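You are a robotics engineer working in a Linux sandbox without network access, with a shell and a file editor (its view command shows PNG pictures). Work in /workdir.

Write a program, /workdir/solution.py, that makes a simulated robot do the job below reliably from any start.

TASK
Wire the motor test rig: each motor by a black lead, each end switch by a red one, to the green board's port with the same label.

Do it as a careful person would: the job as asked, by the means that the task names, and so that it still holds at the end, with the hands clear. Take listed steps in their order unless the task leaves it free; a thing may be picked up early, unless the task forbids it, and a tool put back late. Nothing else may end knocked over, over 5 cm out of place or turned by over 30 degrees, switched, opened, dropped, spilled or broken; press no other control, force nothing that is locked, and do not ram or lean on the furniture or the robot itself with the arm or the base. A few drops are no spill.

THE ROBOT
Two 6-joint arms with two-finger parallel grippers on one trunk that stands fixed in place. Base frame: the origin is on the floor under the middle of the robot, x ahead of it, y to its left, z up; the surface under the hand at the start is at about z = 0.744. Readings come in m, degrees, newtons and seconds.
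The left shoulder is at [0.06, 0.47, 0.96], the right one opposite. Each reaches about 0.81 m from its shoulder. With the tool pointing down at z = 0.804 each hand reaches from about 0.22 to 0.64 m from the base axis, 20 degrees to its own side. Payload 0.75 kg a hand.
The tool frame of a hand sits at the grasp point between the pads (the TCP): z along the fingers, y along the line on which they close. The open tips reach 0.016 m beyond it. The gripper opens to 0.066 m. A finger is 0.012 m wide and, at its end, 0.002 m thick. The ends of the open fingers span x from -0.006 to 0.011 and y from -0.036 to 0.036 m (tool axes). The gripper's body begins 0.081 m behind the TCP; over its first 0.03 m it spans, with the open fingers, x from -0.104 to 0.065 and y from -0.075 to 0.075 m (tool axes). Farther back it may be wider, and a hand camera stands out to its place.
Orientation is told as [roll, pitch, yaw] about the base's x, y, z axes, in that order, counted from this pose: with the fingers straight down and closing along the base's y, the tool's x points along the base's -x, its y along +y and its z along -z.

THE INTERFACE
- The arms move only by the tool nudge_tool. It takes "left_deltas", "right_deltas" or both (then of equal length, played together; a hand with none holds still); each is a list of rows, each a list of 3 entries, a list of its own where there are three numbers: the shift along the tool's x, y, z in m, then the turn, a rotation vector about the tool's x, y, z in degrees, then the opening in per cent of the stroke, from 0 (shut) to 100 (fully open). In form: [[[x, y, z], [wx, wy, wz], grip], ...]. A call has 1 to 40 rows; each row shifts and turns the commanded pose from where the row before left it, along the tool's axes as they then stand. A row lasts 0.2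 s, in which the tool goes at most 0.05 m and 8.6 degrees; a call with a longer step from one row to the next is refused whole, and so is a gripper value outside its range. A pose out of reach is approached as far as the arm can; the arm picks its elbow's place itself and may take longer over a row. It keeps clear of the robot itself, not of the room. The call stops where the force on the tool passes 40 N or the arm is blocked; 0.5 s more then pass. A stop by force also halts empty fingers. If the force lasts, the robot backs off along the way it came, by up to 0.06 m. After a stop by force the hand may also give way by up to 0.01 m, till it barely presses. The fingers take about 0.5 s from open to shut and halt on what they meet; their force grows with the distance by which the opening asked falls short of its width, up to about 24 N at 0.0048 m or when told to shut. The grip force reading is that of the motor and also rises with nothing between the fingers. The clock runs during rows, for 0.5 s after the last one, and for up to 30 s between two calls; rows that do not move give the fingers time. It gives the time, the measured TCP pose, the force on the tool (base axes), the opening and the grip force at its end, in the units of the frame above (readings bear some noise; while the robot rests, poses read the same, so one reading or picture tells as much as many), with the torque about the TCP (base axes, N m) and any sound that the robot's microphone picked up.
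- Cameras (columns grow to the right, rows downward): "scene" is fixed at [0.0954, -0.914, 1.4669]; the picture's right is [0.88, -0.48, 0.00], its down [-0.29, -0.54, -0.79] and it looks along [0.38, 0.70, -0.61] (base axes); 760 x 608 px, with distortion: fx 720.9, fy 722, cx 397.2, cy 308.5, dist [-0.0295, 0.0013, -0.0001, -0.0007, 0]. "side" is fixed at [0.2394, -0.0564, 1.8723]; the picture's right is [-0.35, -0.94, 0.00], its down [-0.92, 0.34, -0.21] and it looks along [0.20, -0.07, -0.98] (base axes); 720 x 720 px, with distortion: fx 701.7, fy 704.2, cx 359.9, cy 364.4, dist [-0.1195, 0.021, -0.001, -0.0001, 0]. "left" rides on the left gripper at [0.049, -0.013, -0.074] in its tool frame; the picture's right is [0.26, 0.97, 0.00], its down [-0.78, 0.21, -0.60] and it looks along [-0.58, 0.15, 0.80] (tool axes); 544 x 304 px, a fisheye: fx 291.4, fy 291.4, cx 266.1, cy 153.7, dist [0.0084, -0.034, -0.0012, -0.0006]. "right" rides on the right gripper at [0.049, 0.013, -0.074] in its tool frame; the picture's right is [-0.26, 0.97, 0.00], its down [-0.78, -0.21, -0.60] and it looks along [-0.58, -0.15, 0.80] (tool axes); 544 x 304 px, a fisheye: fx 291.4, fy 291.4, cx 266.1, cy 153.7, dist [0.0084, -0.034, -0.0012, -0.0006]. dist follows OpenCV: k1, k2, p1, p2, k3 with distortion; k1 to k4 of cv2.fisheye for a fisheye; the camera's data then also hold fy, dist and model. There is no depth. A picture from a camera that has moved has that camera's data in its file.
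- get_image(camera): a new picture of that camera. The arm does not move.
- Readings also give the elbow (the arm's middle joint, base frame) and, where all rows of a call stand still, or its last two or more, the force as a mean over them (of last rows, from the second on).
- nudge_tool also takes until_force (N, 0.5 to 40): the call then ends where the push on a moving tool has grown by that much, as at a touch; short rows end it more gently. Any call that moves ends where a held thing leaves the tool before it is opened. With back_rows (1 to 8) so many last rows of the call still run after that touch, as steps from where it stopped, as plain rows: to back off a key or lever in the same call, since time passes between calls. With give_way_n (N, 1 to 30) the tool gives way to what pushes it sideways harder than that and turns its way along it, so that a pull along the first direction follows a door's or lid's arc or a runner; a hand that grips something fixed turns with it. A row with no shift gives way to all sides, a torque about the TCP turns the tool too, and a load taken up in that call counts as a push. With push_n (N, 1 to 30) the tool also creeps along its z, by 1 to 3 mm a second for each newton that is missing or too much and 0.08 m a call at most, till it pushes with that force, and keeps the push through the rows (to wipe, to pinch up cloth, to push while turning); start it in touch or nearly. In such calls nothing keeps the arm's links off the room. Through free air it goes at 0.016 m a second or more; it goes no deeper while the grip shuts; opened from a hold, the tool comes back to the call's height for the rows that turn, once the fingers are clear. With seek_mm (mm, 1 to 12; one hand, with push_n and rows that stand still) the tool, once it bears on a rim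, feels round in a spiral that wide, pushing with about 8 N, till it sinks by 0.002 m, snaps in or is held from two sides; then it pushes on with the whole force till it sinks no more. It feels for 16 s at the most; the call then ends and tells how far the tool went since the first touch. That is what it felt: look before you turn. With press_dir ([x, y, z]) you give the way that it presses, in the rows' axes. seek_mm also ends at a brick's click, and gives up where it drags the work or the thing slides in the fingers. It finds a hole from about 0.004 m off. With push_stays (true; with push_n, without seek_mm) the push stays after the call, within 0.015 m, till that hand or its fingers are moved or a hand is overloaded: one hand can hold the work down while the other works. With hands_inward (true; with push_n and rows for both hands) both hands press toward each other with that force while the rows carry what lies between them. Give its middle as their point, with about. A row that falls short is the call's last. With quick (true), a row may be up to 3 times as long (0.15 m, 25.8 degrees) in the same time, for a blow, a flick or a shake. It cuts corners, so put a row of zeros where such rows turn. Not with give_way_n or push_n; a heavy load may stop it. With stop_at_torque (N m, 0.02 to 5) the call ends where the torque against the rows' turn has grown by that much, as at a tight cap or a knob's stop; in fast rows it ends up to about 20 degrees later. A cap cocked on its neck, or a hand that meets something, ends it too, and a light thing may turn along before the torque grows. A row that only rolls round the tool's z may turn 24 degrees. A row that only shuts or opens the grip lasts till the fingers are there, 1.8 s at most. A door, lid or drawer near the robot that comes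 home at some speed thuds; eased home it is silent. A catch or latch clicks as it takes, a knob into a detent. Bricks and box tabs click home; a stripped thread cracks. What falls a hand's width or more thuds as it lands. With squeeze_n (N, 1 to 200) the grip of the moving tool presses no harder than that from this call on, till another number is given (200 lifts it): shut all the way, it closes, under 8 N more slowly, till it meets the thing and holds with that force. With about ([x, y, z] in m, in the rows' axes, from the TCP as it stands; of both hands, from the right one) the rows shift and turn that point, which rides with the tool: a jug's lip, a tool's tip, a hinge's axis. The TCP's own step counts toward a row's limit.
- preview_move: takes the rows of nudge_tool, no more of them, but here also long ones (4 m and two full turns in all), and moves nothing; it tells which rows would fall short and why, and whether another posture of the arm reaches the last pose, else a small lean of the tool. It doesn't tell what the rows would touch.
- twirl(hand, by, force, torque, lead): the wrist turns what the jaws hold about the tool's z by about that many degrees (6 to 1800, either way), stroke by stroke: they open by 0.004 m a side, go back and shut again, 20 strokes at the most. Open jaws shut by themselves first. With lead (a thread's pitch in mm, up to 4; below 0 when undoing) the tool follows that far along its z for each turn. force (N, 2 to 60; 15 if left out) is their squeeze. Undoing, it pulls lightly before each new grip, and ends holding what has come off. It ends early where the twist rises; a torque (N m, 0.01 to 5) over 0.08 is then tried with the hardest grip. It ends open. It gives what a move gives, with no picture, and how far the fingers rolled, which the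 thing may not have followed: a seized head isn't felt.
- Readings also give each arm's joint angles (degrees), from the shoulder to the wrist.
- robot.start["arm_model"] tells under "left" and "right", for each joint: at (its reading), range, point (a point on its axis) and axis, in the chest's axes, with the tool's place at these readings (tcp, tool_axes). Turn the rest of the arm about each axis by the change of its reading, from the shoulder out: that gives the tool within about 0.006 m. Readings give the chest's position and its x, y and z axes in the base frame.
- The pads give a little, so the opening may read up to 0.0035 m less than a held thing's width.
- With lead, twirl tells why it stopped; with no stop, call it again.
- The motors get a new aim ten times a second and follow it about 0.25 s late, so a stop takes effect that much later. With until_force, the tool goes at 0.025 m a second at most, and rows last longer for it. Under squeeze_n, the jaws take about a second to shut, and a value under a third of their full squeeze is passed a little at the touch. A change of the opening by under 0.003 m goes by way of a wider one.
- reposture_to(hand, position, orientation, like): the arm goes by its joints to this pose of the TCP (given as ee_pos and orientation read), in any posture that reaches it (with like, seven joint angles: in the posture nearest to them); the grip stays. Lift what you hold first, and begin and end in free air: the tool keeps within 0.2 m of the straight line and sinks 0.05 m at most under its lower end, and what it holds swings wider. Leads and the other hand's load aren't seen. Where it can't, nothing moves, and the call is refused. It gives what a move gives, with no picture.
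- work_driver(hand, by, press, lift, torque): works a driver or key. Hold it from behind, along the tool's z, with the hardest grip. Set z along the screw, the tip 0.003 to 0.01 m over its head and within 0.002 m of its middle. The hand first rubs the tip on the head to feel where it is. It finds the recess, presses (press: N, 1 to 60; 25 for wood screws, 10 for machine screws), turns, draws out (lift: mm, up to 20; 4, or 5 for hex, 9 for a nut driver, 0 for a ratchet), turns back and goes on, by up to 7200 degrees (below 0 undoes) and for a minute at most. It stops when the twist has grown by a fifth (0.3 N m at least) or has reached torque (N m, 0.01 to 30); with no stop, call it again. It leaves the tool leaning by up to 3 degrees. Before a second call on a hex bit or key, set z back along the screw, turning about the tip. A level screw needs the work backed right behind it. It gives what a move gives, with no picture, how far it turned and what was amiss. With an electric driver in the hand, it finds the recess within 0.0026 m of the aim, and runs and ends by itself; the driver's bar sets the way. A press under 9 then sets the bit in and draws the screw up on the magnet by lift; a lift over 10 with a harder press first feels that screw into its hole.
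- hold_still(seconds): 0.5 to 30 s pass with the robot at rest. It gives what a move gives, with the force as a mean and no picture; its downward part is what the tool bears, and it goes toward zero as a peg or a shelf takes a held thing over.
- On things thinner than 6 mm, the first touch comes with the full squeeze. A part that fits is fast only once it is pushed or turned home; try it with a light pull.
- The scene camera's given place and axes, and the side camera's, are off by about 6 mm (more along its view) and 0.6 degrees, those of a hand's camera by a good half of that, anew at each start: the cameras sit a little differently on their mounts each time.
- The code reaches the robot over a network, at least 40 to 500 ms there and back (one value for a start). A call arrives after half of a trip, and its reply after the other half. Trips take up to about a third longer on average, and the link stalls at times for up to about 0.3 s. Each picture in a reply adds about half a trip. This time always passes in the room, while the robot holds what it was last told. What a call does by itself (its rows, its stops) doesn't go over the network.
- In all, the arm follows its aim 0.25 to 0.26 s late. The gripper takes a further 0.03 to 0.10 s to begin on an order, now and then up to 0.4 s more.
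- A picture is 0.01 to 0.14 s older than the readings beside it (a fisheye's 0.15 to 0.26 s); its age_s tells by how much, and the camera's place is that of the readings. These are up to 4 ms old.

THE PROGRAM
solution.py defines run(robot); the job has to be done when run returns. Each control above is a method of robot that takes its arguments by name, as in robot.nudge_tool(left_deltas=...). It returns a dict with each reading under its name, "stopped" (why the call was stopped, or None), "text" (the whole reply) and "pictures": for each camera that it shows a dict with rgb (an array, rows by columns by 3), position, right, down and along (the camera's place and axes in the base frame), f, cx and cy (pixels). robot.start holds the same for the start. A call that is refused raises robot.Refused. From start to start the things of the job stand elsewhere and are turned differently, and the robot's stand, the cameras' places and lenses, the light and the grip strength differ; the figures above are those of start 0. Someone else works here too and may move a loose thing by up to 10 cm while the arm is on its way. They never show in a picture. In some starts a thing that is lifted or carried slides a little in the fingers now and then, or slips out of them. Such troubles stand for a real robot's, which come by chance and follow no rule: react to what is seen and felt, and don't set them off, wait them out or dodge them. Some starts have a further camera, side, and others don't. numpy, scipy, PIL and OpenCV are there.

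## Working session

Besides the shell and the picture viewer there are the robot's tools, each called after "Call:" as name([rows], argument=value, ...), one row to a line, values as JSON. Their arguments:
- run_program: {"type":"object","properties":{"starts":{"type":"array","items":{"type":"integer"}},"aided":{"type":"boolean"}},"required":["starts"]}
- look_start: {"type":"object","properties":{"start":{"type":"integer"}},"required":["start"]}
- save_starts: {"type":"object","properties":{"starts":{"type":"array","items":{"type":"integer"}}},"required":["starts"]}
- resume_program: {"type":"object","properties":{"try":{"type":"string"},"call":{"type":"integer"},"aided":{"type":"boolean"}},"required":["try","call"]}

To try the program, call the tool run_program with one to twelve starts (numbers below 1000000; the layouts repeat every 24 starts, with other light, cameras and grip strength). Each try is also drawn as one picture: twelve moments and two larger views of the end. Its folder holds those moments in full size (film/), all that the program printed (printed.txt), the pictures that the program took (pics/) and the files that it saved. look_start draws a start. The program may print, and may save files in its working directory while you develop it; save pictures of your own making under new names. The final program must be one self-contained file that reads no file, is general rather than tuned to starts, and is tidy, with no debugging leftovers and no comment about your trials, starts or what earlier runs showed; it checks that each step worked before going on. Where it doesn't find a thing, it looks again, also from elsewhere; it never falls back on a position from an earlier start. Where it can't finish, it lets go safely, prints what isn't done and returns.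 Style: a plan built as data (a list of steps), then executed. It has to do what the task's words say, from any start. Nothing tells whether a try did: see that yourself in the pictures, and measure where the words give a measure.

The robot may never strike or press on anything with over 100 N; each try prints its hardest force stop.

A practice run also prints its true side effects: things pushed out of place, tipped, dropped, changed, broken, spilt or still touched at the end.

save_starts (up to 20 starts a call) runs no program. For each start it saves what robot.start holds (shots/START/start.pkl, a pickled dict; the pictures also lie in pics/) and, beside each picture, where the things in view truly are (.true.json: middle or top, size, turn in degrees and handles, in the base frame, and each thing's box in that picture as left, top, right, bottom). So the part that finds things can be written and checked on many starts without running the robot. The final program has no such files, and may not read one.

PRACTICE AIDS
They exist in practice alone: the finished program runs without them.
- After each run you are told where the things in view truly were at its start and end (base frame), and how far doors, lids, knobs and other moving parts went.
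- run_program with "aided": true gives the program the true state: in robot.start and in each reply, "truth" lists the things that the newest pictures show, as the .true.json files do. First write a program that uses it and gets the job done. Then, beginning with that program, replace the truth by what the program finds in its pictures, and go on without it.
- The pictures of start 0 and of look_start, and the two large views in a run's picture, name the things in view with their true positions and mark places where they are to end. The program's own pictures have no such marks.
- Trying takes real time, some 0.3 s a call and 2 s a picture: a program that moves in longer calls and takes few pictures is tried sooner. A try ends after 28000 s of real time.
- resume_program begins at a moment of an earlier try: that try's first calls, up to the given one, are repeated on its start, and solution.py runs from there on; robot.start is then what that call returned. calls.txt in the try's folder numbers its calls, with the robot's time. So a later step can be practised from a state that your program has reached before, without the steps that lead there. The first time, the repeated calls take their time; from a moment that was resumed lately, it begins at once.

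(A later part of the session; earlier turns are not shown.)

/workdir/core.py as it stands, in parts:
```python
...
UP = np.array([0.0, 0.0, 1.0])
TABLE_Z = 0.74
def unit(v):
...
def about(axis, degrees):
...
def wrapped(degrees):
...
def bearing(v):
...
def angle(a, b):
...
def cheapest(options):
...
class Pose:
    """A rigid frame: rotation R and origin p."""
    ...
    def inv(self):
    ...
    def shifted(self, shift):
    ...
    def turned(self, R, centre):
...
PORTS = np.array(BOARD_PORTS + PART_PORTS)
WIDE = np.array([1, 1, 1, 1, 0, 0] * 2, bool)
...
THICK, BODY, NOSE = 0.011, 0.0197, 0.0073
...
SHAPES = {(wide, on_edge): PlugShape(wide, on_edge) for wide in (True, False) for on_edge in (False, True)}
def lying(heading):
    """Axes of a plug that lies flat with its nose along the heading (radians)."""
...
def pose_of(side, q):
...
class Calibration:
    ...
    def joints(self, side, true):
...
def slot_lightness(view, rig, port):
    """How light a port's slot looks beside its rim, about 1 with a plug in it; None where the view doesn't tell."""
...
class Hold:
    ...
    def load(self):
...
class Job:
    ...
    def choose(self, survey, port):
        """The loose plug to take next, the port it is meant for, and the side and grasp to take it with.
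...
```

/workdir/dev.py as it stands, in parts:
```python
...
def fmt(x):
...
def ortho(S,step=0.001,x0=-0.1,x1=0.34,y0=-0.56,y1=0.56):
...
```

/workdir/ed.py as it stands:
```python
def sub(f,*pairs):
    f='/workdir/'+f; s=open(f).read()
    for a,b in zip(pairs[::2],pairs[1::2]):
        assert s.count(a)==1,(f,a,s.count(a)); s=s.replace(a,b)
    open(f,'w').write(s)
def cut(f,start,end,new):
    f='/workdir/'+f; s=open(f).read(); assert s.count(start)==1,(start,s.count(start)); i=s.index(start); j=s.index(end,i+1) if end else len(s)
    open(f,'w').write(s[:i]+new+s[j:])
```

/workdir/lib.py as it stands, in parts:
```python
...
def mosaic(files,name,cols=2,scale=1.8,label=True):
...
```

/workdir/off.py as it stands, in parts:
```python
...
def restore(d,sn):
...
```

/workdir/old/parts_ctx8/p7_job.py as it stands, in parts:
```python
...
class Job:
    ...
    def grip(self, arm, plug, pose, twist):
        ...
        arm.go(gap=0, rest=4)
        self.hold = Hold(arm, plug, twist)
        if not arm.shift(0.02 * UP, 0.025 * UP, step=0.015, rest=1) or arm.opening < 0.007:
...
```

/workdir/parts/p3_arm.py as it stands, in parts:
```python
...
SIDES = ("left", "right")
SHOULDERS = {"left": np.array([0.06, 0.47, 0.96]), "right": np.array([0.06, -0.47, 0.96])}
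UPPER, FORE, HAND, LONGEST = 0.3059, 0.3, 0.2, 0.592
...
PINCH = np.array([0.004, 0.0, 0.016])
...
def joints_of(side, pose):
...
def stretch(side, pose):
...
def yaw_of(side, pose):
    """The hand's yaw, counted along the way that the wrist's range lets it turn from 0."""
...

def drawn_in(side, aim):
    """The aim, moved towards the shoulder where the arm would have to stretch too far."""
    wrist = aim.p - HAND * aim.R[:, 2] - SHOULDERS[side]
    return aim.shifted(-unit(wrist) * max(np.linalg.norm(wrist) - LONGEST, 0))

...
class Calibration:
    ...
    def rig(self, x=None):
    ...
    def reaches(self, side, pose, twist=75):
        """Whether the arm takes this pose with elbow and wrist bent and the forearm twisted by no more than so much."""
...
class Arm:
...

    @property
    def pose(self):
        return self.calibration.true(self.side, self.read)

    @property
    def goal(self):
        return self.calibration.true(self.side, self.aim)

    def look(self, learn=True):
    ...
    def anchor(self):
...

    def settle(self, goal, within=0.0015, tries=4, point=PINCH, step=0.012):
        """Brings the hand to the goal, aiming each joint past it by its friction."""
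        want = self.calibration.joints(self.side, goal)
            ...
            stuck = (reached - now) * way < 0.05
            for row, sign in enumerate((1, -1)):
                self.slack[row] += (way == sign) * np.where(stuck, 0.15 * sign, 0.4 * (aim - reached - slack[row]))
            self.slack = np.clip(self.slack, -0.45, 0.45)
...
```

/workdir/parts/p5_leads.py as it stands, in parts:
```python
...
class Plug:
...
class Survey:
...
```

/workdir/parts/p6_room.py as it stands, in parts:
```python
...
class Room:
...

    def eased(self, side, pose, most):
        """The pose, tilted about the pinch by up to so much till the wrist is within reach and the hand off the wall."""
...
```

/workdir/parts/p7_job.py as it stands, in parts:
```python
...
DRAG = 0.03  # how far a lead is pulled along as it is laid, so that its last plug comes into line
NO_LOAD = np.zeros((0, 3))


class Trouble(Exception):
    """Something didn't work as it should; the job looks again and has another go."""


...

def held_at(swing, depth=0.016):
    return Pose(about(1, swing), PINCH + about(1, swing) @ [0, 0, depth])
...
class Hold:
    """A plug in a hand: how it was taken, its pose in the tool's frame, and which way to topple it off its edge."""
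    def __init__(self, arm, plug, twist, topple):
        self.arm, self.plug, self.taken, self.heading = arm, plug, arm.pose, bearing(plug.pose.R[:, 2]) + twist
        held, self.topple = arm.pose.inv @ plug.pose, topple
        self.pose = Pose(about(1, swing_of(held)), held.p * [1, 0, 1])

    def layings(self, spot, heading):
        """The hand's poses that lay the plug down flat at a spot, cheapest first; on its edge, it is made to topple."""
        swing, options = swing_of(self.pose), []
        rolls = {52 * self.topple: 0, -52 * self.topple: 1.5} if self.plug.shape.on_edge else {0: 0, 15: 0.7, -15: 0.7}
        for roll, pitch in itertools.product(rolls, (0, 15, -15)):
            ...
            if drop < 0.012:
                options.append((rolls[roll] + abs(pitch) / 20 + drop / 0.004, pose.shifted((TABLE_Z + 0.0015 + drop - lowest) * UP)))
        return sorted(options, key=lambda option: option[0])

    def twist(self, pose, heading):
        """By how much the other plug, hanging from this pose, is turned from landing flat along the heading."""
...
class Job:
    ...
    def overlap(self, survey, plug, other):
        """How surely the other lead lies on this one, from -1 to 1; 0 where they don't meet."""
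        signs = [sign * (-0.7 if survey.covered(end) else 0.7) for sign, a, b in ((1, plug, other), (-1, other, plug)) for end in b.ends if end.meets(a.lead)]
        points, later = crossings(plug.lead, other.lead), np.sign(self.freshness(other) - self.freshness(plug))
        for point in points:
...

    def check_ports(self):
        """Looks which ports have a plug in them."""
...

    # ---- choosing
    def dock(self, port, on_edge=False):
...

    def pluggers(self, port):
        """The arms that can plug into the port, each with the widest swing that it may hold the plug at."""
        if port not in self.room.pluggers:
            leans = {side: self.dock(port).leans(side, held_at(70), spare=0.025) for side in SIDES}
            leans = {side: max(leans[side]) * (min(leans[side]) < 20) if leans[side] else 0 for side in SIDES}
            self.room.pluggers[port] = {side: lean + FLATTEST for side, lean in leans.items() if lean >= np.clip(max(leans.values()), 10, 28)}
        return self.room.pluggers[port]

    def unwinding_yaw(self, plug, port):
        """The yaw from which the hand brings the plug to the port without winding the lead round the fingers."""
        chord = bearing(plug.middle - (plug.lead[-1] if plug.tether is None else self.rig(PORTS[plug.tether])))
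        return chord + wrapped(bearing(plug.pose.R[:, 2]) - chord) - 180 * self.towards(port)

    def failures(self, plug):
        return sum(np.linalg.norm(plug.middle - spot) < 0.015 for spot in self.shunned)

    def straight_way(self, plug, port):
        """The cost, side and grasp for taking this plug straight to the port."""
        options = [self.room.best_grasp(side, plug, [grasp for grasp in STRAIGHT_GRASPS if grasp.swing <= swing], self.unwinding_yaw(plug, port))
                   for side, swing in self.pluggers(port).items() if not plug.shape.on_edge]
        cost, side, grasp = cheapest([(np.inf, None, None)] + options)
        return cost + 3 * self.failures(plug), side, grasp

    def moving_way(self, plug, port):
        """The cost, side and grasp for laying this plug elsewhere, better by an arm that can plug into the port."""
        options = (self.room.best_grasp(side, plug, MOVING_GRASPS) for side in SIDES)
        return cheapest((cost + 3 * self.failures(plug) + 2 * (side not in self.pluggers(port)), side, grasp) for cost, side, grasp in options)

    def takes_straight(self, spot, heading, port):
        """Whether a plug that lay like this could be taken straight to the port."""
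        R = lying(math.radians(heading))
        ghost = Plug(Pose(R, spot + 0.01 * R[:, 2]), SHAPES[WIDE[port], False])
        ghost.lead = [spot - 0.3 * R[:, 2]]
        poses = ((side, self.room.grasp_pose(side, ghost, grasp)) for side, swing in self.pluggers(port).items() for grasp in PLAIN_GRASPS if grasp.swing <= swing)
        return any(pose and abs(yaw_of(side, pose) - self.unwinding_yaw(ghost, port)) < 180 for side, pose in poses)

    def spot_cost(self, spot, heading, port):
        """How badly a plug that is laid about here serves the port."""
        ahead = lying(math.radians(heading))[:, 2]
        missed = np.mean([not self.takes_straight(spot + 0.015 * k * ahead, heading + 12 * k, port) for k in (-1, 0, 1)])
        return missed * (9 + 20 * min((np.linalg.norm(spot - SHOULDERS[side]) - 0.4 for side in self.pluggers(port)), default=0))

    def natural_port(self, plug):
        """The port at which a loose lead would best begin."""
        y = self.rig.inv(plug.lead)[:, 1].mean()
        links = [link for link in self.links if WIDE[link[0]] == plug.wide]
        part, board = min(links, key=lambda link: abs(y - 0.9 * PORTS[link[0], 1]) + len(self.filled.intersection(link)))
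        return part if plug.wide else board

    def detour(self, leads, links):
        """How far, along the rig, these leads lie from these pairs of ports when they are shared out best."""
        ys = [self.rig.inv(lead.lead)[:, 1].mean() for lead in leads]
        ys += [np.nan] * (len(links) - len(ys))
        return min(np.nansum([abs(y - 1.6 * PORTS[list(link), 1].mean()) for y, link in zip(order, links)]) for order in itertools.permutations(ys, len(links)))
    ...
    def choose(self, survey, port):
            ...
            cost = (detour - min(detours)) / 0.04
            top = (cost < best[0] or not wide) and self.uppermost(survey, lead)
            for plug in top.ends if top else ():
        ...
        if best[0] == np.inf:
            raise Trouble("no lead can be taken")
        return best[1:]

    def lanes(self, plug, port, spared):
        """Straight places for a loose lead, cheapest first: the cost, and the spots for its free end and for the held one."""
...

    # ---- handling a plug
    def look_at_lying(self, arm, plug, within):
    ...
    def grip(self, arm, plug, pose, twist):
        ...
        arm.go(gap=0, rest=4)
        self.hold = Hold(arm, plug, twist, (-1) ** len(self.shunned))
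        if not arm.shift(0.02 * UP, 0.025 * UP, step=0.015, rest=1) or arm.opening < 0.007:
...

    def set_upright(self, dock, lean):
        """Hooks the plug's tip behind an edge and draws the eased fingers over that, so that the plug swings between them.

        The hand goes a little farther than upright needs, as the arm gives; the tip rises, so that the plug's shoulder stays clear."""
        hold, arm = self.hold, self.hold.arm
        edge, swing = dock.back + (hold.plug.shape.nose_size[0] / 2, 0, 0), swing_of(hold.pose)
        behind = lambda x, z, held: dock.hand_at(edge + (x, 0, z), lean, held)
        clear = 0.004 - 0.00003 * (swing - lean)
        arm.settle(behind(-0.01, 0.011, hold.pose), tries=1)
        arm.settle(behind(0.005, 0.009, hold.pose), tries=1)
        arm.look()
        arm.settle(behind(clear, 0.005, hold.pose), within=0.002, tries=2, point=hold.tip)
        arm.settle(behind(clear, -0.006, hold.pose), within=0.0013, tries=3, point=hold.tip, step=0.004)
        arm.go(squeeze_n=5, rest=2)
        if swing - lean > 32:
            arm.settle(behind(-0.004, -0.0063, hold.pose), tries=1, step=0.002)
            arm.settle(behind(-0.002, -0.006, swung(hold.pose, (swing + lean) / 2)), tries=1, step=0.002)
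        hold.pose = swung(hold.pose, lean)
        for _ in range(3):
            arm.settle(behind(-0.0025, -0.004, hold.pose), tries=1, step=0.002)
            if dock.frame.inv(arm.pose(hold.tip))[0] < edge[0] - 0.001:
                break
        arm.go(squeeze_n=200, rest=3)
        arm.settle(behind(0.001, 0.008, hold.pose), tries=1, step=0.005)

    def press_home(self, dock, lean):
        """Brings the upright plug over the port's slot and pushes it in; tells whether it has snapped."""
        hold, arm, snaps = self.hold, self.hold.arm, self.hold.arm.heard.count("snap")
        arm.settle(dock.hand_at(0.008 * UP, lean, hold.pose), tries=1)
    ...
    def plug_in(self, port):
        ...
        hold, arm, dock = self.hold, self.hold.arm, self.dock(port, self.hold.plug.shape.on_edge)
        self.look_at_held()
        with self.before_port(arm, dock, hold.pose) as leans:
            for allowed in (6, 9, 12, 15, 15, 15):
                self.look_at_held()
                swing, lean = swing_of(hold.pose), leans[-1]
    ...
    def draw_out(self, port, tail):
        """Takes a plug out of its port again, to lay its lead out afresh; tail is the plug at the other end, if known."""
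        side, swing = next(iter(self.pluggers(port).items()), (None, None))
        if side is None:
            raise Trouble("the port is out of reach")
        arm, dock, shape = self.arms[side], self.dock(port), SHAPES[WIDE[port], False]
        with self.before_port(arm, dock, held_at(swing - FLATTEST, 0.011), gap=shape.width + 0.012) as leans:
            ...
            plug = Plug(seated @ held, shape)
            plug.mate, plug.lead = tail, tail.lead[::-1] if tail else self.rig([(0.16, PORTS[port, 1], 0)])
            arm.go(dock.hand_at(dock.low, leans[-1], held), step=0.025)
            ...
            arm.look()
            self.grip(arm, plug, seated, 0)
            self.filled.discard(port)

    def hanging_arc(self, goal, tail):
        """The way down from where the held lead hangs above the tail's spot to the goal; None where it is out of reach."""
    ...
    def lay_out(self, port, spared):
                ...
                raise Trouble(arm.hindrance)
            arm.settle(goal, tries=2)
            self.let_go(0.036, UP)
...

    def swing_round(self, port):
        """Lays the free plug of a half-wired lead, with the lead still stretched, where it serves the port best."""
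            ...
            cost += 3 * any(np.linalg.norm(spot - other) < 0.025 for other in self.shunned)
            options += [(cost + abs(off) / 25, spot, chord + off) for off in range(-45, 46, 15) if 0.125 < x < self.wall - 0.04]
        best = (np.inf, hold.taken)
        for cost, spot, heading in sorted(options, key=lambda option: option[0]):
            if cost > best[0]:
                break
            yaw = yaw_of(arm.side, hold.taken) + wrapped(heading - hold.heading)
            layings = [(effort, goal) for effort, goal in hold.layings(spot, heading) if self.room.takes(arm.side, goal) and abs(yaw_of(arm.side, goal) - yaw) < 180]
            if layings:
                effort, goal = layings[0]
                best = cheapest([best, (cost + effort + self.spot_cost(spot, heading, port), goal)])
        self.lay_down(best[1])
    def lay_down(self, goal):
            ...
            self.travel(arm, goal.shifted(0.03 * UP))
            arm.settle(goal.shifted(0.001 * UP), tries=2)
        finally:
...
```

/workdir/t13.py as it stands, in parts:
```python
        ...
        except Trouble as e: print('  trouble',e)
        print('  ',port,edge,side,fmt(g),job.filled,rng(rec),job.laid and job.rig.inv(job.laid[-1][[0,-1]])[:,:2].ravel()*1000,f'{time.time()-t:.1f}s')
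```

```bash
cd /workdir && cat > e10.py <<'EOF'
from ed import sub, cut
sub('parts/p3_arm.py',
'''def drawn_in(side, aim):''','''def drawn_in(side, aim, longest=LONGEST):''',
'''max(np.linalg.norm(wrist) - LONGEST, 0))''','''max(np.linalg.norm(wrist) - longest, 0))''',
'''def settle(self, goal, within=0.0015, tries=4, point=PINCH, step=0.012):
        """Brings the hand to the goal, aiming each joint past it by its friction."""''',
'''def settle(self, goal, within=0.0015, tries=4, point=PINCH, step=0.012, free=True):
        """Brings the hand to the goal, aiming each joint past it by its friction, which it learns in free air."""''',
'''            for row, sign in enumerate((1, -1)):
                self.slack''','''            for row, sign in enumerate((1, -1) if free else ()):
                self.slack''')
cut('parts/p6_room.py','    def eased(self',None,'''    def kept_off(self, pose):
        return pose.shifted(self.rig.R[:, 0] * min(self.off_wall(pose) - 0.012, 0))

    def follows(self, side, poses):
        """Whether the arm reaches all these poses, its wrist turning smoothly from each to the next."""
        return (all(self.reaches(side, pose, 100) for pose in poses)
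                and np.abs(np.diff([joints_of(side, pose) for pose in poses], axis=0)).max() < 45)

''')
f='parts/p7_job.py'
sub(f,'''NO_LOAD = np.zeros((0, 3))
''','''NO_LOAD = np.zeros((0, 3))
# Ways to turn a plug while its lead is lifted: cost, pitch, roll and spin. A lead that hangs from a dipping plug keeps a kink.
TILTS = sorted((abs(pitch - 30) / 30 + max(-pitch, 0) / 8 + abs(roll) / 60 + abs(spin) / 25, pitch, roll, spin)
               for pitch in range(-45, 46, 15) for roll in range(-75, 76, 15) for spin in (-25, 0, 25))
HUNG, PEELED = 1.0, 0.45  # how far along its arc a lead is lifted to hang free, or to swing about its other end
''',
'''def held_at(''','''def dragged(tail, head, span):
    """Where the tail of a lead comes to lie when its head is brought to a place."""
    gap = (tail - head) * [1, 1, 0]
    return tail - unit(gap) * np.maximum(np.linalg.norm(gap, axis=-1, keepdims=True) - span, 0)


def held_at(''',
'''    """A plug in a hand: how it was taken, its pose in the tool's frame, and which way to topple it off its edge."""
    def __init__(self, arm, plug, twist, topple):
        self.arm, self.plug, self.taken, self.heading = arm, plug, arm.pose, bearing(plug.pose.R[:, 2]) + twist
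        held, self.topple = arm.pose.inv @ plug.pose, topple
''','''    """A plug in a hand: how it was taken, its pose in the tool's frame, and the port at which it has been, if any."""
    def __init__(self, arm, plug, twist):
        self.arm, self.plug, self.taken, self.heading = arm, plug, arm.pose, bearing(plug.pose.R[:, 2]) + twist
        held, self.port = arm.pose.inv @ plug.pose, None
''',
'''    def layings(self, spot, heading):
        """The hand's poses that lay the plug down flat at a spot, cheapest first; on its edge, it is made to topple."""
        swing, options = swing_of(self.pose), []
        rolls = {52 * self.topple: 0, -52 * self.topple: 1.5} if''','''    def layings(self, spot, heading, topple):
        """The hand's poses that lay the plug down flat at a spot, cheapest first; on its edge, it is toppled, best to that side."""
        swing, options = swing_of(self.pose), []
        rolls = {52 * topple: 0, -52 * topple: 2.5} if''',
'''(TABLE_Z + 0.0015 + drop - lowest)''','''(TABLE_Z + 0.0008 + drop - lowest)''',
'''    def twist(self, pose, heading):''','''    def nose(self, pose):
        return pose.R @ self.pose.R[:, 2]

    def arc(self, low, tail, share, pitch, roll, spin, count=16):
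        """Poses that peel the lead off the table, from a low pose on, for that share of the way to above its tail."""
        pinch, heading, poses = low(PINCH), bearing(self.nose(low)), []
        for t in np.linspace(0, share * np.pi / 2, count + 1)[1:]:
            up, along = math.sin(t) ** 1.2, 1 - math.cos(t) ** 1.2
            R = about(2, heading + spin * up ** 2) @ about(1, -pitch * up) @ about(0, roll * up) @ about(2, -heading)
            shift = along * (tail - pinch) * [1, 1, 0] + up * (TABLE_Z + SPAN[self.plug.wide] - 0.015 - pinch[2]) * UP
            poses.append(low.turned(R, pinch).shifted(shift))
        return poses

    def twist(self, pose, heading):''',
'''        signs = [sign * (-0.7 if survey.covered(end) else 0.7) for sign, a, b in ((1, plug, other), (-1, other, plug)) for end in b.ends if end.meets(a.lead)]
        points, later = crossings(plug.lead, other.lead),''','''        signs = [sign * (-0.7 if survey.covered(end) else 0.7) for sign, a, b in ((1, plug, other), (-1, other, plug)) for end in b.ends if end.meets(a.sure_lead)]
        points, later = crossings(plug.sure_lead, other.sure_lead),''')
sub('parts/p5_leads.py','''    @property
    def line(self):''','''    @property
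    def sure_lead(self):
        """The lead's line, or its first half where it couldn't be followed to its other end."""
        return self.lead if self.mate else self.lead[:len(self.lead) // 2 + 1]

    @property
    def line(self):''')
cut(f,'    def check_ports(self):','    # ---- choosing','''    def empty_ports(self):
        """Looks which of the filled ports have lost their plug; a port that looks empty is seen from more places."""
        signs = {port: [] for port in self.filled}
        for ys in ((-0.25, -0.13, -0.04, 0.04, 0.13, 0.25), (-0.29, -0.2, -0.09, 0, 0.09, 0.2, 0.29)):
            for view in self.pictures(ys, x=-0.04, z=0.2):
                for port, seen in signs.items():
                    lightness = slot_lightness(view, self.rig, port)
                    seen += [] if lightness is None else [lightness > 0.55]
            if all(seen and all(seen) for seen in signs.values()):
                break
        return {port for port, seen in signs.items() if seen and np.mean(seen) < 0.5}

    def check_ports(self):
        """Strikes off the ports that look empty, if a plug was heard to come out or is found lying loose."""
        popped = any("pop" in arm.heard for arm in self.arms.values())
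        for arm in self.arms.values():
            arm.heard = ""
        for port in self.empty_ports():
            self.filled.discard(port)
            if not popped and not any(plug.wide == WIDE[port] for plug in self.survey(port).plugs):
                self.filled.add(port)

''')
cut(f,'    def pluggers(self, port):','    def unwinding_yaw','''    def pluggers(self, port):
        """The arms that can plug into the port, each with a cost and the widest swing that it may hold the plug at."""
        if port not in self.room.pluggers:
            options = self.room.pluggers[port] = {}
            for (cost, spare, steepest), side in itertools.product(((0, 0.025, 18), (3, 0.012, 30)), SIDES):
                leans = side not in options and self.dock(port).leans(side, held_at(70), spare)
                if leans and leans[0] <= steepest:
                    options[side] = cost + max(28 - leans[-1], 0) / 3, leans[-1] + FLATTEST
        return self.room.pluggers[port]

''')
cut(f,'    def failures(self, plug):','    def natural_port','''    def failures(self, plug):
        return sum(np.linalg.norm(plug.middle - spot) < 0.015 for spot in self.shunned)

    def handicap(self, plug):
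        """What speaks against taking this plug: goes that have failed there, or a half-wired lead that passes over it."""
        tethers = [other.lead for other in self.room.plugs if other.tether is not None and other is not plug]
        return 3 * self.failures(plug) + 12 * any(gaps_between(lead, plug.middle[None]).min() < 0.022 for lead in tethers)

    def straight_way(self, plug, port):
        """The cost, side and grasp for taking this plug straight to the port."""
        options = [(np.inf, None, None)]
        for side, (price, swing) in () if plug.shape.on_edge else self.pluggers(port).items():
            grasps = [grasp for grasp in STRAIGHT_GRASPS if grasp.swing <= swing]
            cost, side, grasp = self.room.best_grasp(side, plug, grasps, self.unwinding_yaw(plug, port))
            options.append((cost + price + self.handicap(plug), side, grasp))
        return cheapest(options)

    def moving_way(self, plug, port):
        """The cost, side and grasp for laying this plug elsewhere, better by an arm that can plug into the port."""
        options = (self.room.best_grasp(side, plug, MOVING_GRASPS) for side in SIDES)
        return cheapest((cost + self.handicap(plug) + 2 * (side not in self.pluggers(port)), side, grasp) for cost, side, grasp in options)

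    def taking_cost(self, spot, heading, port):
        """How hard it would be to take a plug that lay like this straight to the port."""
        R, best = lying(math.radians(heading)), 20
        ghost = Plug(Pose(R, spot + 0.01 * R[:, 2]), SHAPES[WIDE[port], False])
        ghost.lead = [spot - 0.3 * R[:, 2]]
        for (side, (price, swing)), grasp in itertools.product(self.pluggers(port).items(), PLAIN_GRASPS):
            pose = grasp.pose(ghost)
            cost = price + grasp.cost / 2 + max(stretch(side, pose) - 0.565, 0) / 0.01
            if grasp.swing <= swing and cost < best:
                works = self.room.grasp_pose(side, ghost, grasp) and abs(yaw_of(side, pose) - self.unwinding_yaw(ghost, port)) < 180
                best = min(best, cost + 9 * (not works))
        return best

    def spot_cost(self, spot, heading, port):
        """How badly a plug that is laid about here serves the port."""
        ahead = lying(math.radians(heading))[:, 2]
        return np.mean([self.taking_cost(spot + 0.015 * k * ahead, heading + 12 * k, port) for k in (-1, 0, 1)])

''')
sub(f,'''top = (cost < best[0] or not wide) and self.uppermost(survey, lead)''','''top = (cost < best[0] or not wide) and self.tally["uncovered", port] < 5 and self.uppermost(survey, lead)''',
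'''            raise Trouble("no lead can be taken")
''','''            raise Trouble("no lead can be taken")
        self.tally["uncovered", port] += best[-1] is not None
''')
cut(f,'    def lanes(self, plug, port, spared):','    # ---- handling a plug','''    def lanes(self, plug, port, spared, origin, hung):
        """Straight places for a held lead, cheapest first: the cost, the spots for its tail and its held end, and the lift.

        The lead gets there hanging free, if that is allowed, or with its tail dragged along from the origin."""
        span, xs, ys = SPAN[plug.wide], np.arange(0.135, self.wall - 0.05, 0.022), np.arange(-0.57, 0.58, 0.03)
        spots = self.rig([(x, y, THICK / 2) for x in xs for y in ys])
        spots = spots[np.linalg.norm(spots - origin, axis=1) > span - 0.01]
        free = np.array([[(a, y, 0), (b, y + way * math.sqrt(span ** 2 - (b - a) ** 2), 0)] for a, b, y, way in itertools.product(xs, xs, ys, (1, -1))])
        free = self.rig(free[(np.abs(free[:, 1, 1]) < 0.58) & hung] + THICK / 2 * UP)
        lanes = np.vstack([np.stack([dragged(origin, spots, span), spots], 1), free])
        drawn = np.arange(len(lanes)) < len(spots)
        points = lanes[:, :1] + np.linspace(0, 1.04, 40)[:, None] * np.diff(lanes, axis=1)
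        tracks = origin + np.linspace(0, 1, 30)[:, None] * (lanes[:, :1] - origin)
        gaps_to = lambda line, points=points: cKDTree(line[:, :2]).query(points[..., :2])[0]
        turns = np.array([angle(spot - origin, self.hold.arm.pose(PINCH) * [1, 1, 0] - origin * [1, 1, 0]) for spot in lanes[:, 1]])
        costs = np.linalg.norm(lanes.mean(1) - np.vstack([plug.middle, plug.lead]).mean(0), axis=1) / 0.12
        costs += drawn * ((turns / 35) ** 2 + 3 * (self.rig.inv(lanes[:, 0])[:, 0] < 0.11))
        for other in self.room.plugs:
            if other not in plug.ends:
                gaps = gaps_to(other.line)
                earlier = other.tether is not None or spared in other.ends or plug.wide > other.wide
                costs += np.clip(1.5 - gaps.min(1) / 0.02, 0, 1) * (40 if earlier else 2.5) / len(other.ends)
                costs += np.clip(2 - gaps[:, [0, 1, 2, 3, -5, -4, -3, -2, -1]].min(1) / 0.015, 0, 1) * 5 / len(other.ends)
                costs += 2 * (gaps_to(other.middle[None]).min(1) < 0.02)
                costs += drawn * (gaps_to(other.line, tracks).min(1) < 0.012) * (8 if earlier else 4) / len(other.ends)
        for lane in self.laid:
            costs += 3 * (gaps_to(lane).mean(1) < 0.02)
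        costs += [self.tail_cost(port, *sorted(lane, key=lambda end: -self.towards(port) * end[1])) for lane in lanes]
        return [(costs[i], *lanes[i], PEELED if drawn[i] else HUNG) for i in np.argsort(costs)]

''')
sub(f,'''Hold(arm, plug, twist, (-1) ** len(self.shunned))''','''Hold(arm, plug, twist)''',
'''        self.look_at_held()
        with self.before_port(arm, dock, hold.pose) as leans:
''','''        self.look_at_held()
        with self.before_port(arm, dock, hold.pose) as leans:
            hold.port = port
''')
cut(f,'    def set_upright(self','    def press_home','''    def set_upright(self, dock, lean):
        """Hooks the plug's tip behind an edge and draws the eased fingers over that, so that the plug swings between them.

        The arm gives under the load, so each step starts from the swing that the hand's place tells."""
        hold, arm, shape = self.hold, self.hold.arm, self.hold.plug.shape
        edge, swing, lag = dock.back + (shape.nose_size[0] / 2, 0, 0), swing_of(hold.pose), 0.003
        behind = lambda x, z, swing: dock.hand_at(edge + (x, 0, z), lean, swung(hold.pose, swing))
        gap = lambda pose, swing: dock.frame.inv(pose(swung(hold.pose, swing)(shape.nose)))[:, 0].min() - dock.back[0]
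        clear = 0.004 - 0.00003 * (swing - lean)
        arm.settle(behind(-0.01, 0.011, swing), tries=1)
        arm.settle(behind(0.005, 0.009, swing), tries=1)
        arm.look()
        arm.settle(behind(clear, 0.005, swing), within=0.002, tries=2, point=hold.tip)
        arm.settle(behind(clear, -0.006, swing), within=0.0013, tries=3, point=hold.tip, step=0.004)
        arm.go(squeeze_n=3, rest=2)
        for _ in range(10):
            aim = max(swing - 14, lean - 6)
            goal = behind(0, -np.interp(aim - lean, (-6, 15), (0.005, 0.006)), (swing + aim) / 2)
            arm.settle(goal.shifted(-(gap(goal, aim) + lag) * dock.frame.R[:, 0]), tries=1, step=0.003, free=False)
            lag = np.clip(lag + 0.6 * gap(arm.pose, aim), 0, 0.008)
            swing = next((less for less in np.arange(swing, lean - 20, -1) if gap(arm.pose, less) > 0), lean - 20)
            if swing < lean - 1:
                break
        arm.go(squeeze_n=200, rest=3)
        arm.settle(behind(0.001, 0.008, swing), tries=1, step=0.005)
        hold.pose = swung(hold.pose, swing)

''')
sub(f,'''        side, swing = next(iter(self.pluggers(port).items()), (None, None))
        if side is None:
            raise Trouble("the port is out of reach")
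''','''        if not self.pluggers(port):
            raise Trouble("the port is out of reach")
        side, (_, swing) = min(self.pluggers(port).items(), key=lambda entry: entry[1])
''',
'''self.rig([(0.16, PORTS[port, 1], 0)])''','''self.rig([(0.16, PORTS[port, 1] - 0.15 * self.towards(port), 0)])''',
'''            self.grip(arm, plug, seated, 0)
            self.filled.discard(port)
''','''            self.grip(arm, plug, seated, 0)
            self.hold.port = port
            self.filled.discard(port)
''')
cut(f,'    def hanging_arc(self','    def swing_round','''    def laying(self, spot, heading, topple, yaw=None):
        """The cost and the hand's pose for laying the held plug down there, with the hand's yaw near the given one."""
        side = self.hold.arm.side
        return next(((cost, pose) for cost, pose in self.hold.layings(spot, heading, topple)
                     if self.room.takes(side, pose) and (yaw is None or abs(yaw_of(side, pose) - yaw) < 180)), (np.inf, None))

    def lifting(self, low, tail, lift, budget, heading=None):
        """The cost and the poses of the best arc up from a low pose; with a heading, the tail hangs so as to land flat along it."""
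        hold, side = self.hold, self.hold.arm.side
        for cost, pitch, roll, spin in itertools.takewhile(lambda tilt: tilt[0] * lift < budget, TILTS):
            if heading is not None:
                spin -= hold.twist(*hold.arc(low, tail, lift, pitch, roll, 0, count=1), heading)
            if self.room.reaches(side, *hold.arc(low, tail, lift, pitch, roll, spin, count=1), 100):
                way = [self.room.kept_off(pose) for pose in hold.arc(low, tail, lift, pitch, roll, spin)]
                if self.room.follows(side, [low] + way):
                    return cost * lift, way + [way[-1].shifted(0.06 * UP)] * (lift == HUNG)
        return np.inf, []

    def flight(self, up, goal, tail, lift, budget):
        """The cost and the two parts of the lead's way: up and across, and down to the goal."""
        hold, arm, ahead = self.hold, self.hold.arm, unit((goal(PINCH) - tail) * [1, 1, 0])
        cost, down = self.lifting(goal, tail - DRAG * ahead, lift, budget, bearing(ahead) if lift == HUNG else None)
        across = down and [drawn_in(arm.side, self.room.kept_off(pose), 0.58) for pose in arm.between(up[-1], down[-1], 16)]
        if not across or not self.room.follows(arm.side, across):
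            return np.inf, None
        dip = max(angle(hold.nose(pose), UP) - 90 for pose in across)
        return cost + lift * max(dip, 0) / 8, (up + across, down[-2:0:-1] + [goal.shifted(0.015 * UP)])

    def best_lane(self, port, spared):
        """Where to lay the held lead: the tail's spot, the hand's last pose, and the way there if it is lifted on an arc."""
        hold, arm, plug = self.hold, self.hold.arm, self.hold.plug
        origin, ups, topple = plug.mate.pose([0, 0, NOSE]) if plug.mate else plug.lead[-1], {}, (-1) ** len(self.shunned)
        origin = np.r_[origin[:2], TABLE_Z + THICK / 2]
        if hold.port is not None:
            origin = dragged(origin, self.rig(PORTS[hold.port]), REACH[plug.wide] + BODY)
        for lift, short in itertools.product((HUNG, PEELED), (0, 0.3, 0.6)) if hold.port is None else ():
            cost, up = self.lifting(arm.goal, origin + short * (plug.middle - origin), lift, np.inf)
            ups[lift] = cheapest([ups.get(lift, (np.inf, [])), (cost + 3 * short * lift, up)])
        best = (np.inf, None, self.laying(plug.middle, hold.heading, topple)[1] or hold.taken, None)
        for cost, tail, spot, lift in self.lanes(plug, port, spared, origin, hold.port is None and bool(ups[HUNG][1])):
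            heading, forwards = bearing(spot - tail), (spot - tail)[1] * self.towards(port) > 0
            if cost > best[0]:
                break
            effort, up = ups.get(lift, (0, []))
            cost += effort if up else 0
            effort, goal = self.laying(spot, heading, topple) if np.linalg.norm(spot - SHOULDERS[arm.side]) < 0.76 else (np.inf, None)
            if cost + effort < best[0]:
                cost += effort + (self.spot_cost(spot, heading, port) if forwards else self.spot_cost(tail, heading + 180, port))
                effort, way = self.flight(up, goal, tail, lift, best[0] - cost) if up else (0, None)
                best = cheapest([best, (cost + effort, tail, goal, way)])
        return best[1:]

    def lay_out(self, port, spared):
        """Lays the held lead straight and on top where it serves the port best."""
        arm = self.hold.arm
        arm.anchor()
        tail, goal, way = self.best_lane(port, spared)
        try:
            if way:
                if not (arm.go(*way[0], step=0.025, sweep=6, rest=10) and arm.go(*way[1], step=0.02, sweep=5, rest=1)):
                    raise Trouble(arm.hindrance)
                arm.settle(goal, tries=2)
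                self.let_go(0.036, UP)
        finally:
            if self.hold:
                self.lay_down(goal)
        self.laid += [] if tail is None else [finely(np.array([tail, goal(PINCH)]), 0.005)]

''')
sub(f,'''            options += [(cost + abs(off) / 25, spot, chord + off) for off in range(-45, 46, 15) if 0.125 < x < self.wall - 0.04]''',
'''            options += [(cost + abs(off) / 25, spot, chord + off, 1 if chord > 0 else -1) for off in range(-45, 46, 15) if 0.115 < x < self.wall - 0.04]''',
'''        for cost, spot, heading in sorted(options,''','''        for cost, spot, heading, topple in sorted(options,''',
'''            yaw = yaw_of(arm.side, hold.taken) + wrapped(heading - hold.heading)
            layings = [(effort, goal) for effort, goal in hold.layings(spot, heading) if self.room.takes(arm.side, goal) and abs(yaw_of(arm.side, goal) - yaw) < 180]
            if layings:
                effort, goal = layings[0]
''','''            effort, goal = self.laying(spot, heading, topple, yaw_of(arm.side, hold.taken) + wrapped(heading - hold.heading))
            if goal:
''',
'''arm.settle(goal.shifted(0.001 * UP), tries=2)''','''arm.settle(goal, tries=2)''')
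EOF
python3 e10.py && sh build.sh; cat all24.py; ls runs | sed 's/_start.*//' | uniq -c | tail -8
```

```text
ok
import glob,cv2,numpy as np,re,pickle
from lib import mosaic
best={}
for d in sorted(glob.glob('runs/02[0-9]_start*')):
    n=int(d.split('start')[1])%24; f=sorted(glob.glob(d+'/s[0-9]*.jpg'),key=lambda f:int(f.split('/s')[-1][:-4]))
    if f and int(f[0].split('/s')[-1][:-4])<70 and glob.glob(d+'/st[0-9]*.pkl'): best[n]=f[0]
print(best); pickle.dump(best,open('first.pkl','wb'))
for name,ns in (('a',range(12)),('b',range(12,24))):
    ims=[]
    for n in ns:
        if n in best:
            im=cv2.imread(best[n])[:330].copy(); cv2.putText(im,best[n][5:],(4,26),0,0.9,(0,255,255),2); ims.append(im[...,::-1])
    mosaic(ims,name,cols=2,scale=0.8)
     12 021
      1 022
      1 023
      6 024
      6 025
      3 026
      6 027
     12 028
```

```bash
cd /workdir && cat > t11.py <<'EOF'
import sys,glob,time,copy,off,dev,core,cv2,lib,pickle,numpy as np
from core import *
from dev import fmt
ims=[]; first=pickle.load(open('first.pkl','rb'))
for n in map(int,sys.argv[2:]):
    d=first[n].rsplit('/',1)[0]; sn=int(first[n].split('/s')[-1][:-4])
    job,views=off.restore(d,sn); job.laid=[]; job.shunned=[]; job.tally=collections.Counter(); job.filled=set(); job.hold=None; job.bystanders=[]
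    job.partner={a:b for l in job.links for a,b in (l,l[::-1])}
    job.look_closely=lambda p:None
    S=off.survey(job,views); im=dev.ortho(S,y0=-0.62,y1=0.62); print('==',n,job.rig.p[:2].round(3)); done=[]
    px=lambda Q:tuple(np.round([(0.62-job.rig.inv(Q)[1])/0.001,(0.34-job.rig.inv(Q)[0])/0.001]).astype(int))
    for port in (5,4,7,8,6,9):
        t=time.time()
        try: plug,goal,side,grasp,spared=job.choose(S,port)
        except Trouble as e: print(port,e); continue
        if not grasp.straight and plug not in done:
            done.append(plug)
            print(port,fmt((plug,goal,side[0],grasp,bool(spared))),end=' ')
            arm=job.arms[side]; pose=job.room.grasp_pose(side,plug,grasp)
            arm.aim=arm.read=pose_of(side,job.calibration.joints(side,pose)); arm.adrift=False
            job.hold=h=Hold(arm,plug,grasp.twist); rec=[]
            arm.aim=arm.read=arm.aim.shifted(0.045*UP)
            def send(aims,**k): rec.extend(aims); arm.aim=arm.read=aims[-1]; return True
            arm.send=send; arm.opening=0.015; t=time.time(); job.laid=[]
            job.lay_out(goal,spared)
            q=np.array([joints_of(side,a) for a in rec]); top=max(a.p[2] for a in rec)
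            print(job.laid and job.rig.inv(job.laid[-1][[0,-1]])[:,:2].ravel().round(3)*1000,'rows',len(rec),f'top{top:.2f} dip',round(max(angle(h.nose(a),UP)-90 for a in rec if a.p[2]>min(0.85,top-0.01))),'tilt',round(max(angle(a.R[:,2],-UP) for a in rec)),f'{time.time()-t:.1f}s')
            if job.laid: cv2.arrowedLine(im,px(job.laid[-1][0]),px(job.laid[-1][-1]),(255,0,255) if top>1.05 else (0,255,0),2,tipLength=0.03); cv2.line(im,px(plug.middle),px(job.laid[-1][-1]),(255,255,255),1)
            job.laid=[]
    im=im[:300].copy(); cv2.putText(im,str(n),(4,26),0,0.9,(255,255,0),2); ims.append(im)
lib.mosaic(ims,sys.argv[1],cols=2,scale=0.8)
EOF
python3 -c "
import pickle; print(sorted(pickle.load(open('first.pkl','rb'))))"; (python3 t11.py a 0 1 2 3 4 5 6 8 9 > o1.txt 2>&1 &  python3 t11.py b 11 12 13 14 15 16 17 21 22 > o2.txt 2>&1; wait); cat o1.txt o2.txt
```

```text
[0, 1, 2, 3, 4, 5, 6, 7, 8, 9, 11, 12, 13, 14, 15, 16, 17, 22]
== 0 [ 0.3 -0.2]
5 (B[ 85.  378.3   5.3]h103,7,l,Gm90t0c0.0,True) [171.  48. 179. 418.] rows 75 top1.00 dip -5 tilt 35 5.2s
4 (B[210.5 -60.2   6. ]h94,9,r,Gm90t0c0.0,True) [ 135. -540.  244. -187.] rows 115 top1.17 dip -6 tilt 43 4.5s
== 1 [ 0.4 -0.2]
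== 2 [ 0.3 -0.1]
5 (B[ 51.  414.8   5.1]h108,6,l,Gm90t0c0.0,True) [171. 172. 223. 538.] rows 75 top1.00 dip -5 tilt 26 7.8s
4 (B[113.5 -31.9   6. ]h92,8,r,Gm90t0c0.0,True) [ 201. -390.  179.  -21.] rows 117 top1.18 dip -6 tilt 32 4.8s
== 3 [ 0.3 -0.1]
5 (r[132.2  97.8   5.5]h-84,5,r,Gm57t0c0.8,False) [ 126.  218.  179. -118.] rows 76 top0.99 dip -8 tilt 48 6.1s
== 4 [0.3 0. ]
5 (B[167.5 457.2   5.6]h79,6,l,Gm90t0c0.0,True) [223. 210. 179. 577.] rows 115 top1.18 dip 2 tilt 47 5.8s
8 (r[ 104.6 -423.5    5.3]h-94,4,r,Gm90t0c0.0,True) [ 179. -210.  201. -549.] rows 108 top1.14 dip 4 tilt 64 7.3s
== 5 [ 0.4 -0.2]
== 6 [ 0.3 -0.2]
== 8 [0.3 0. ]
== 9 [ 0.3 -0.2]
== 11 [0.3 0. ]
== 12 [ 0.4 -0.2]
5 (r[108.4 281.4   5.4]h90,5,r,Gm57t0c0.8,True) [ 157. -300.  223.   34.] rows 110 top1.16 dip -9 tilt 69 6.1s
== 13 [ 0.3 -0.1]
5 (B[  61.4 -404.9    5.4]h-101,9,r,Gm90t0c0.0,True) [ 251. -201.  201. -568.] rows 75 top0.99 dip -5 tilt 17 6.2s
== 14 [ 0.3 -0.1]
5 (B[ 96.4 406.8   5.8]h106,6,l,Gm90t0c0.0,True) [229. 169. 201. 538.] rows 75 top1.00 dip -8 tilt 22 5.9s
== 15 [0.3 0. ]
== 16 [ 0.3 -0.2]
7 (r[198.8  85.7   5.6]h-78,5,r,Gm90t0c0.0,True) [ 201. -180.  245.  157.] rows 131 top1.16 dip -2 tilt 79 8.3s
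== 17 [ 0.3 -0.2]
5 (B[229.2 412.8   5.2]h70,6,l,Gm70t-20c1.5,True) [110. 199. 135. 568.] rows 75 top1.00 dip -7 tilt 47 12.2s
4 (B[180.9  21.7   6.1]h103,8,r,Gm90t0c0.0,True) [ 157. -150.  223.  214.] rows 117 top1.18 dip -5 tilt 46 4.7s
9 (B[  74.7 -159.9   15. ]h145,9,r,Gm90t0c0.0,False) [ 135. -210.  244.  143.] rows 112 top1.17 dip -1 tilt 51 3.7s
Traceback (most recent call last):
  File "/workdir/t11.py", line 6, in <module>
    d=first[n].rsplit('/',1)[0]; sn=int(first[n].split('/s')[-1][:-4])
      ~~~~~^^^
KeyError: 21
```

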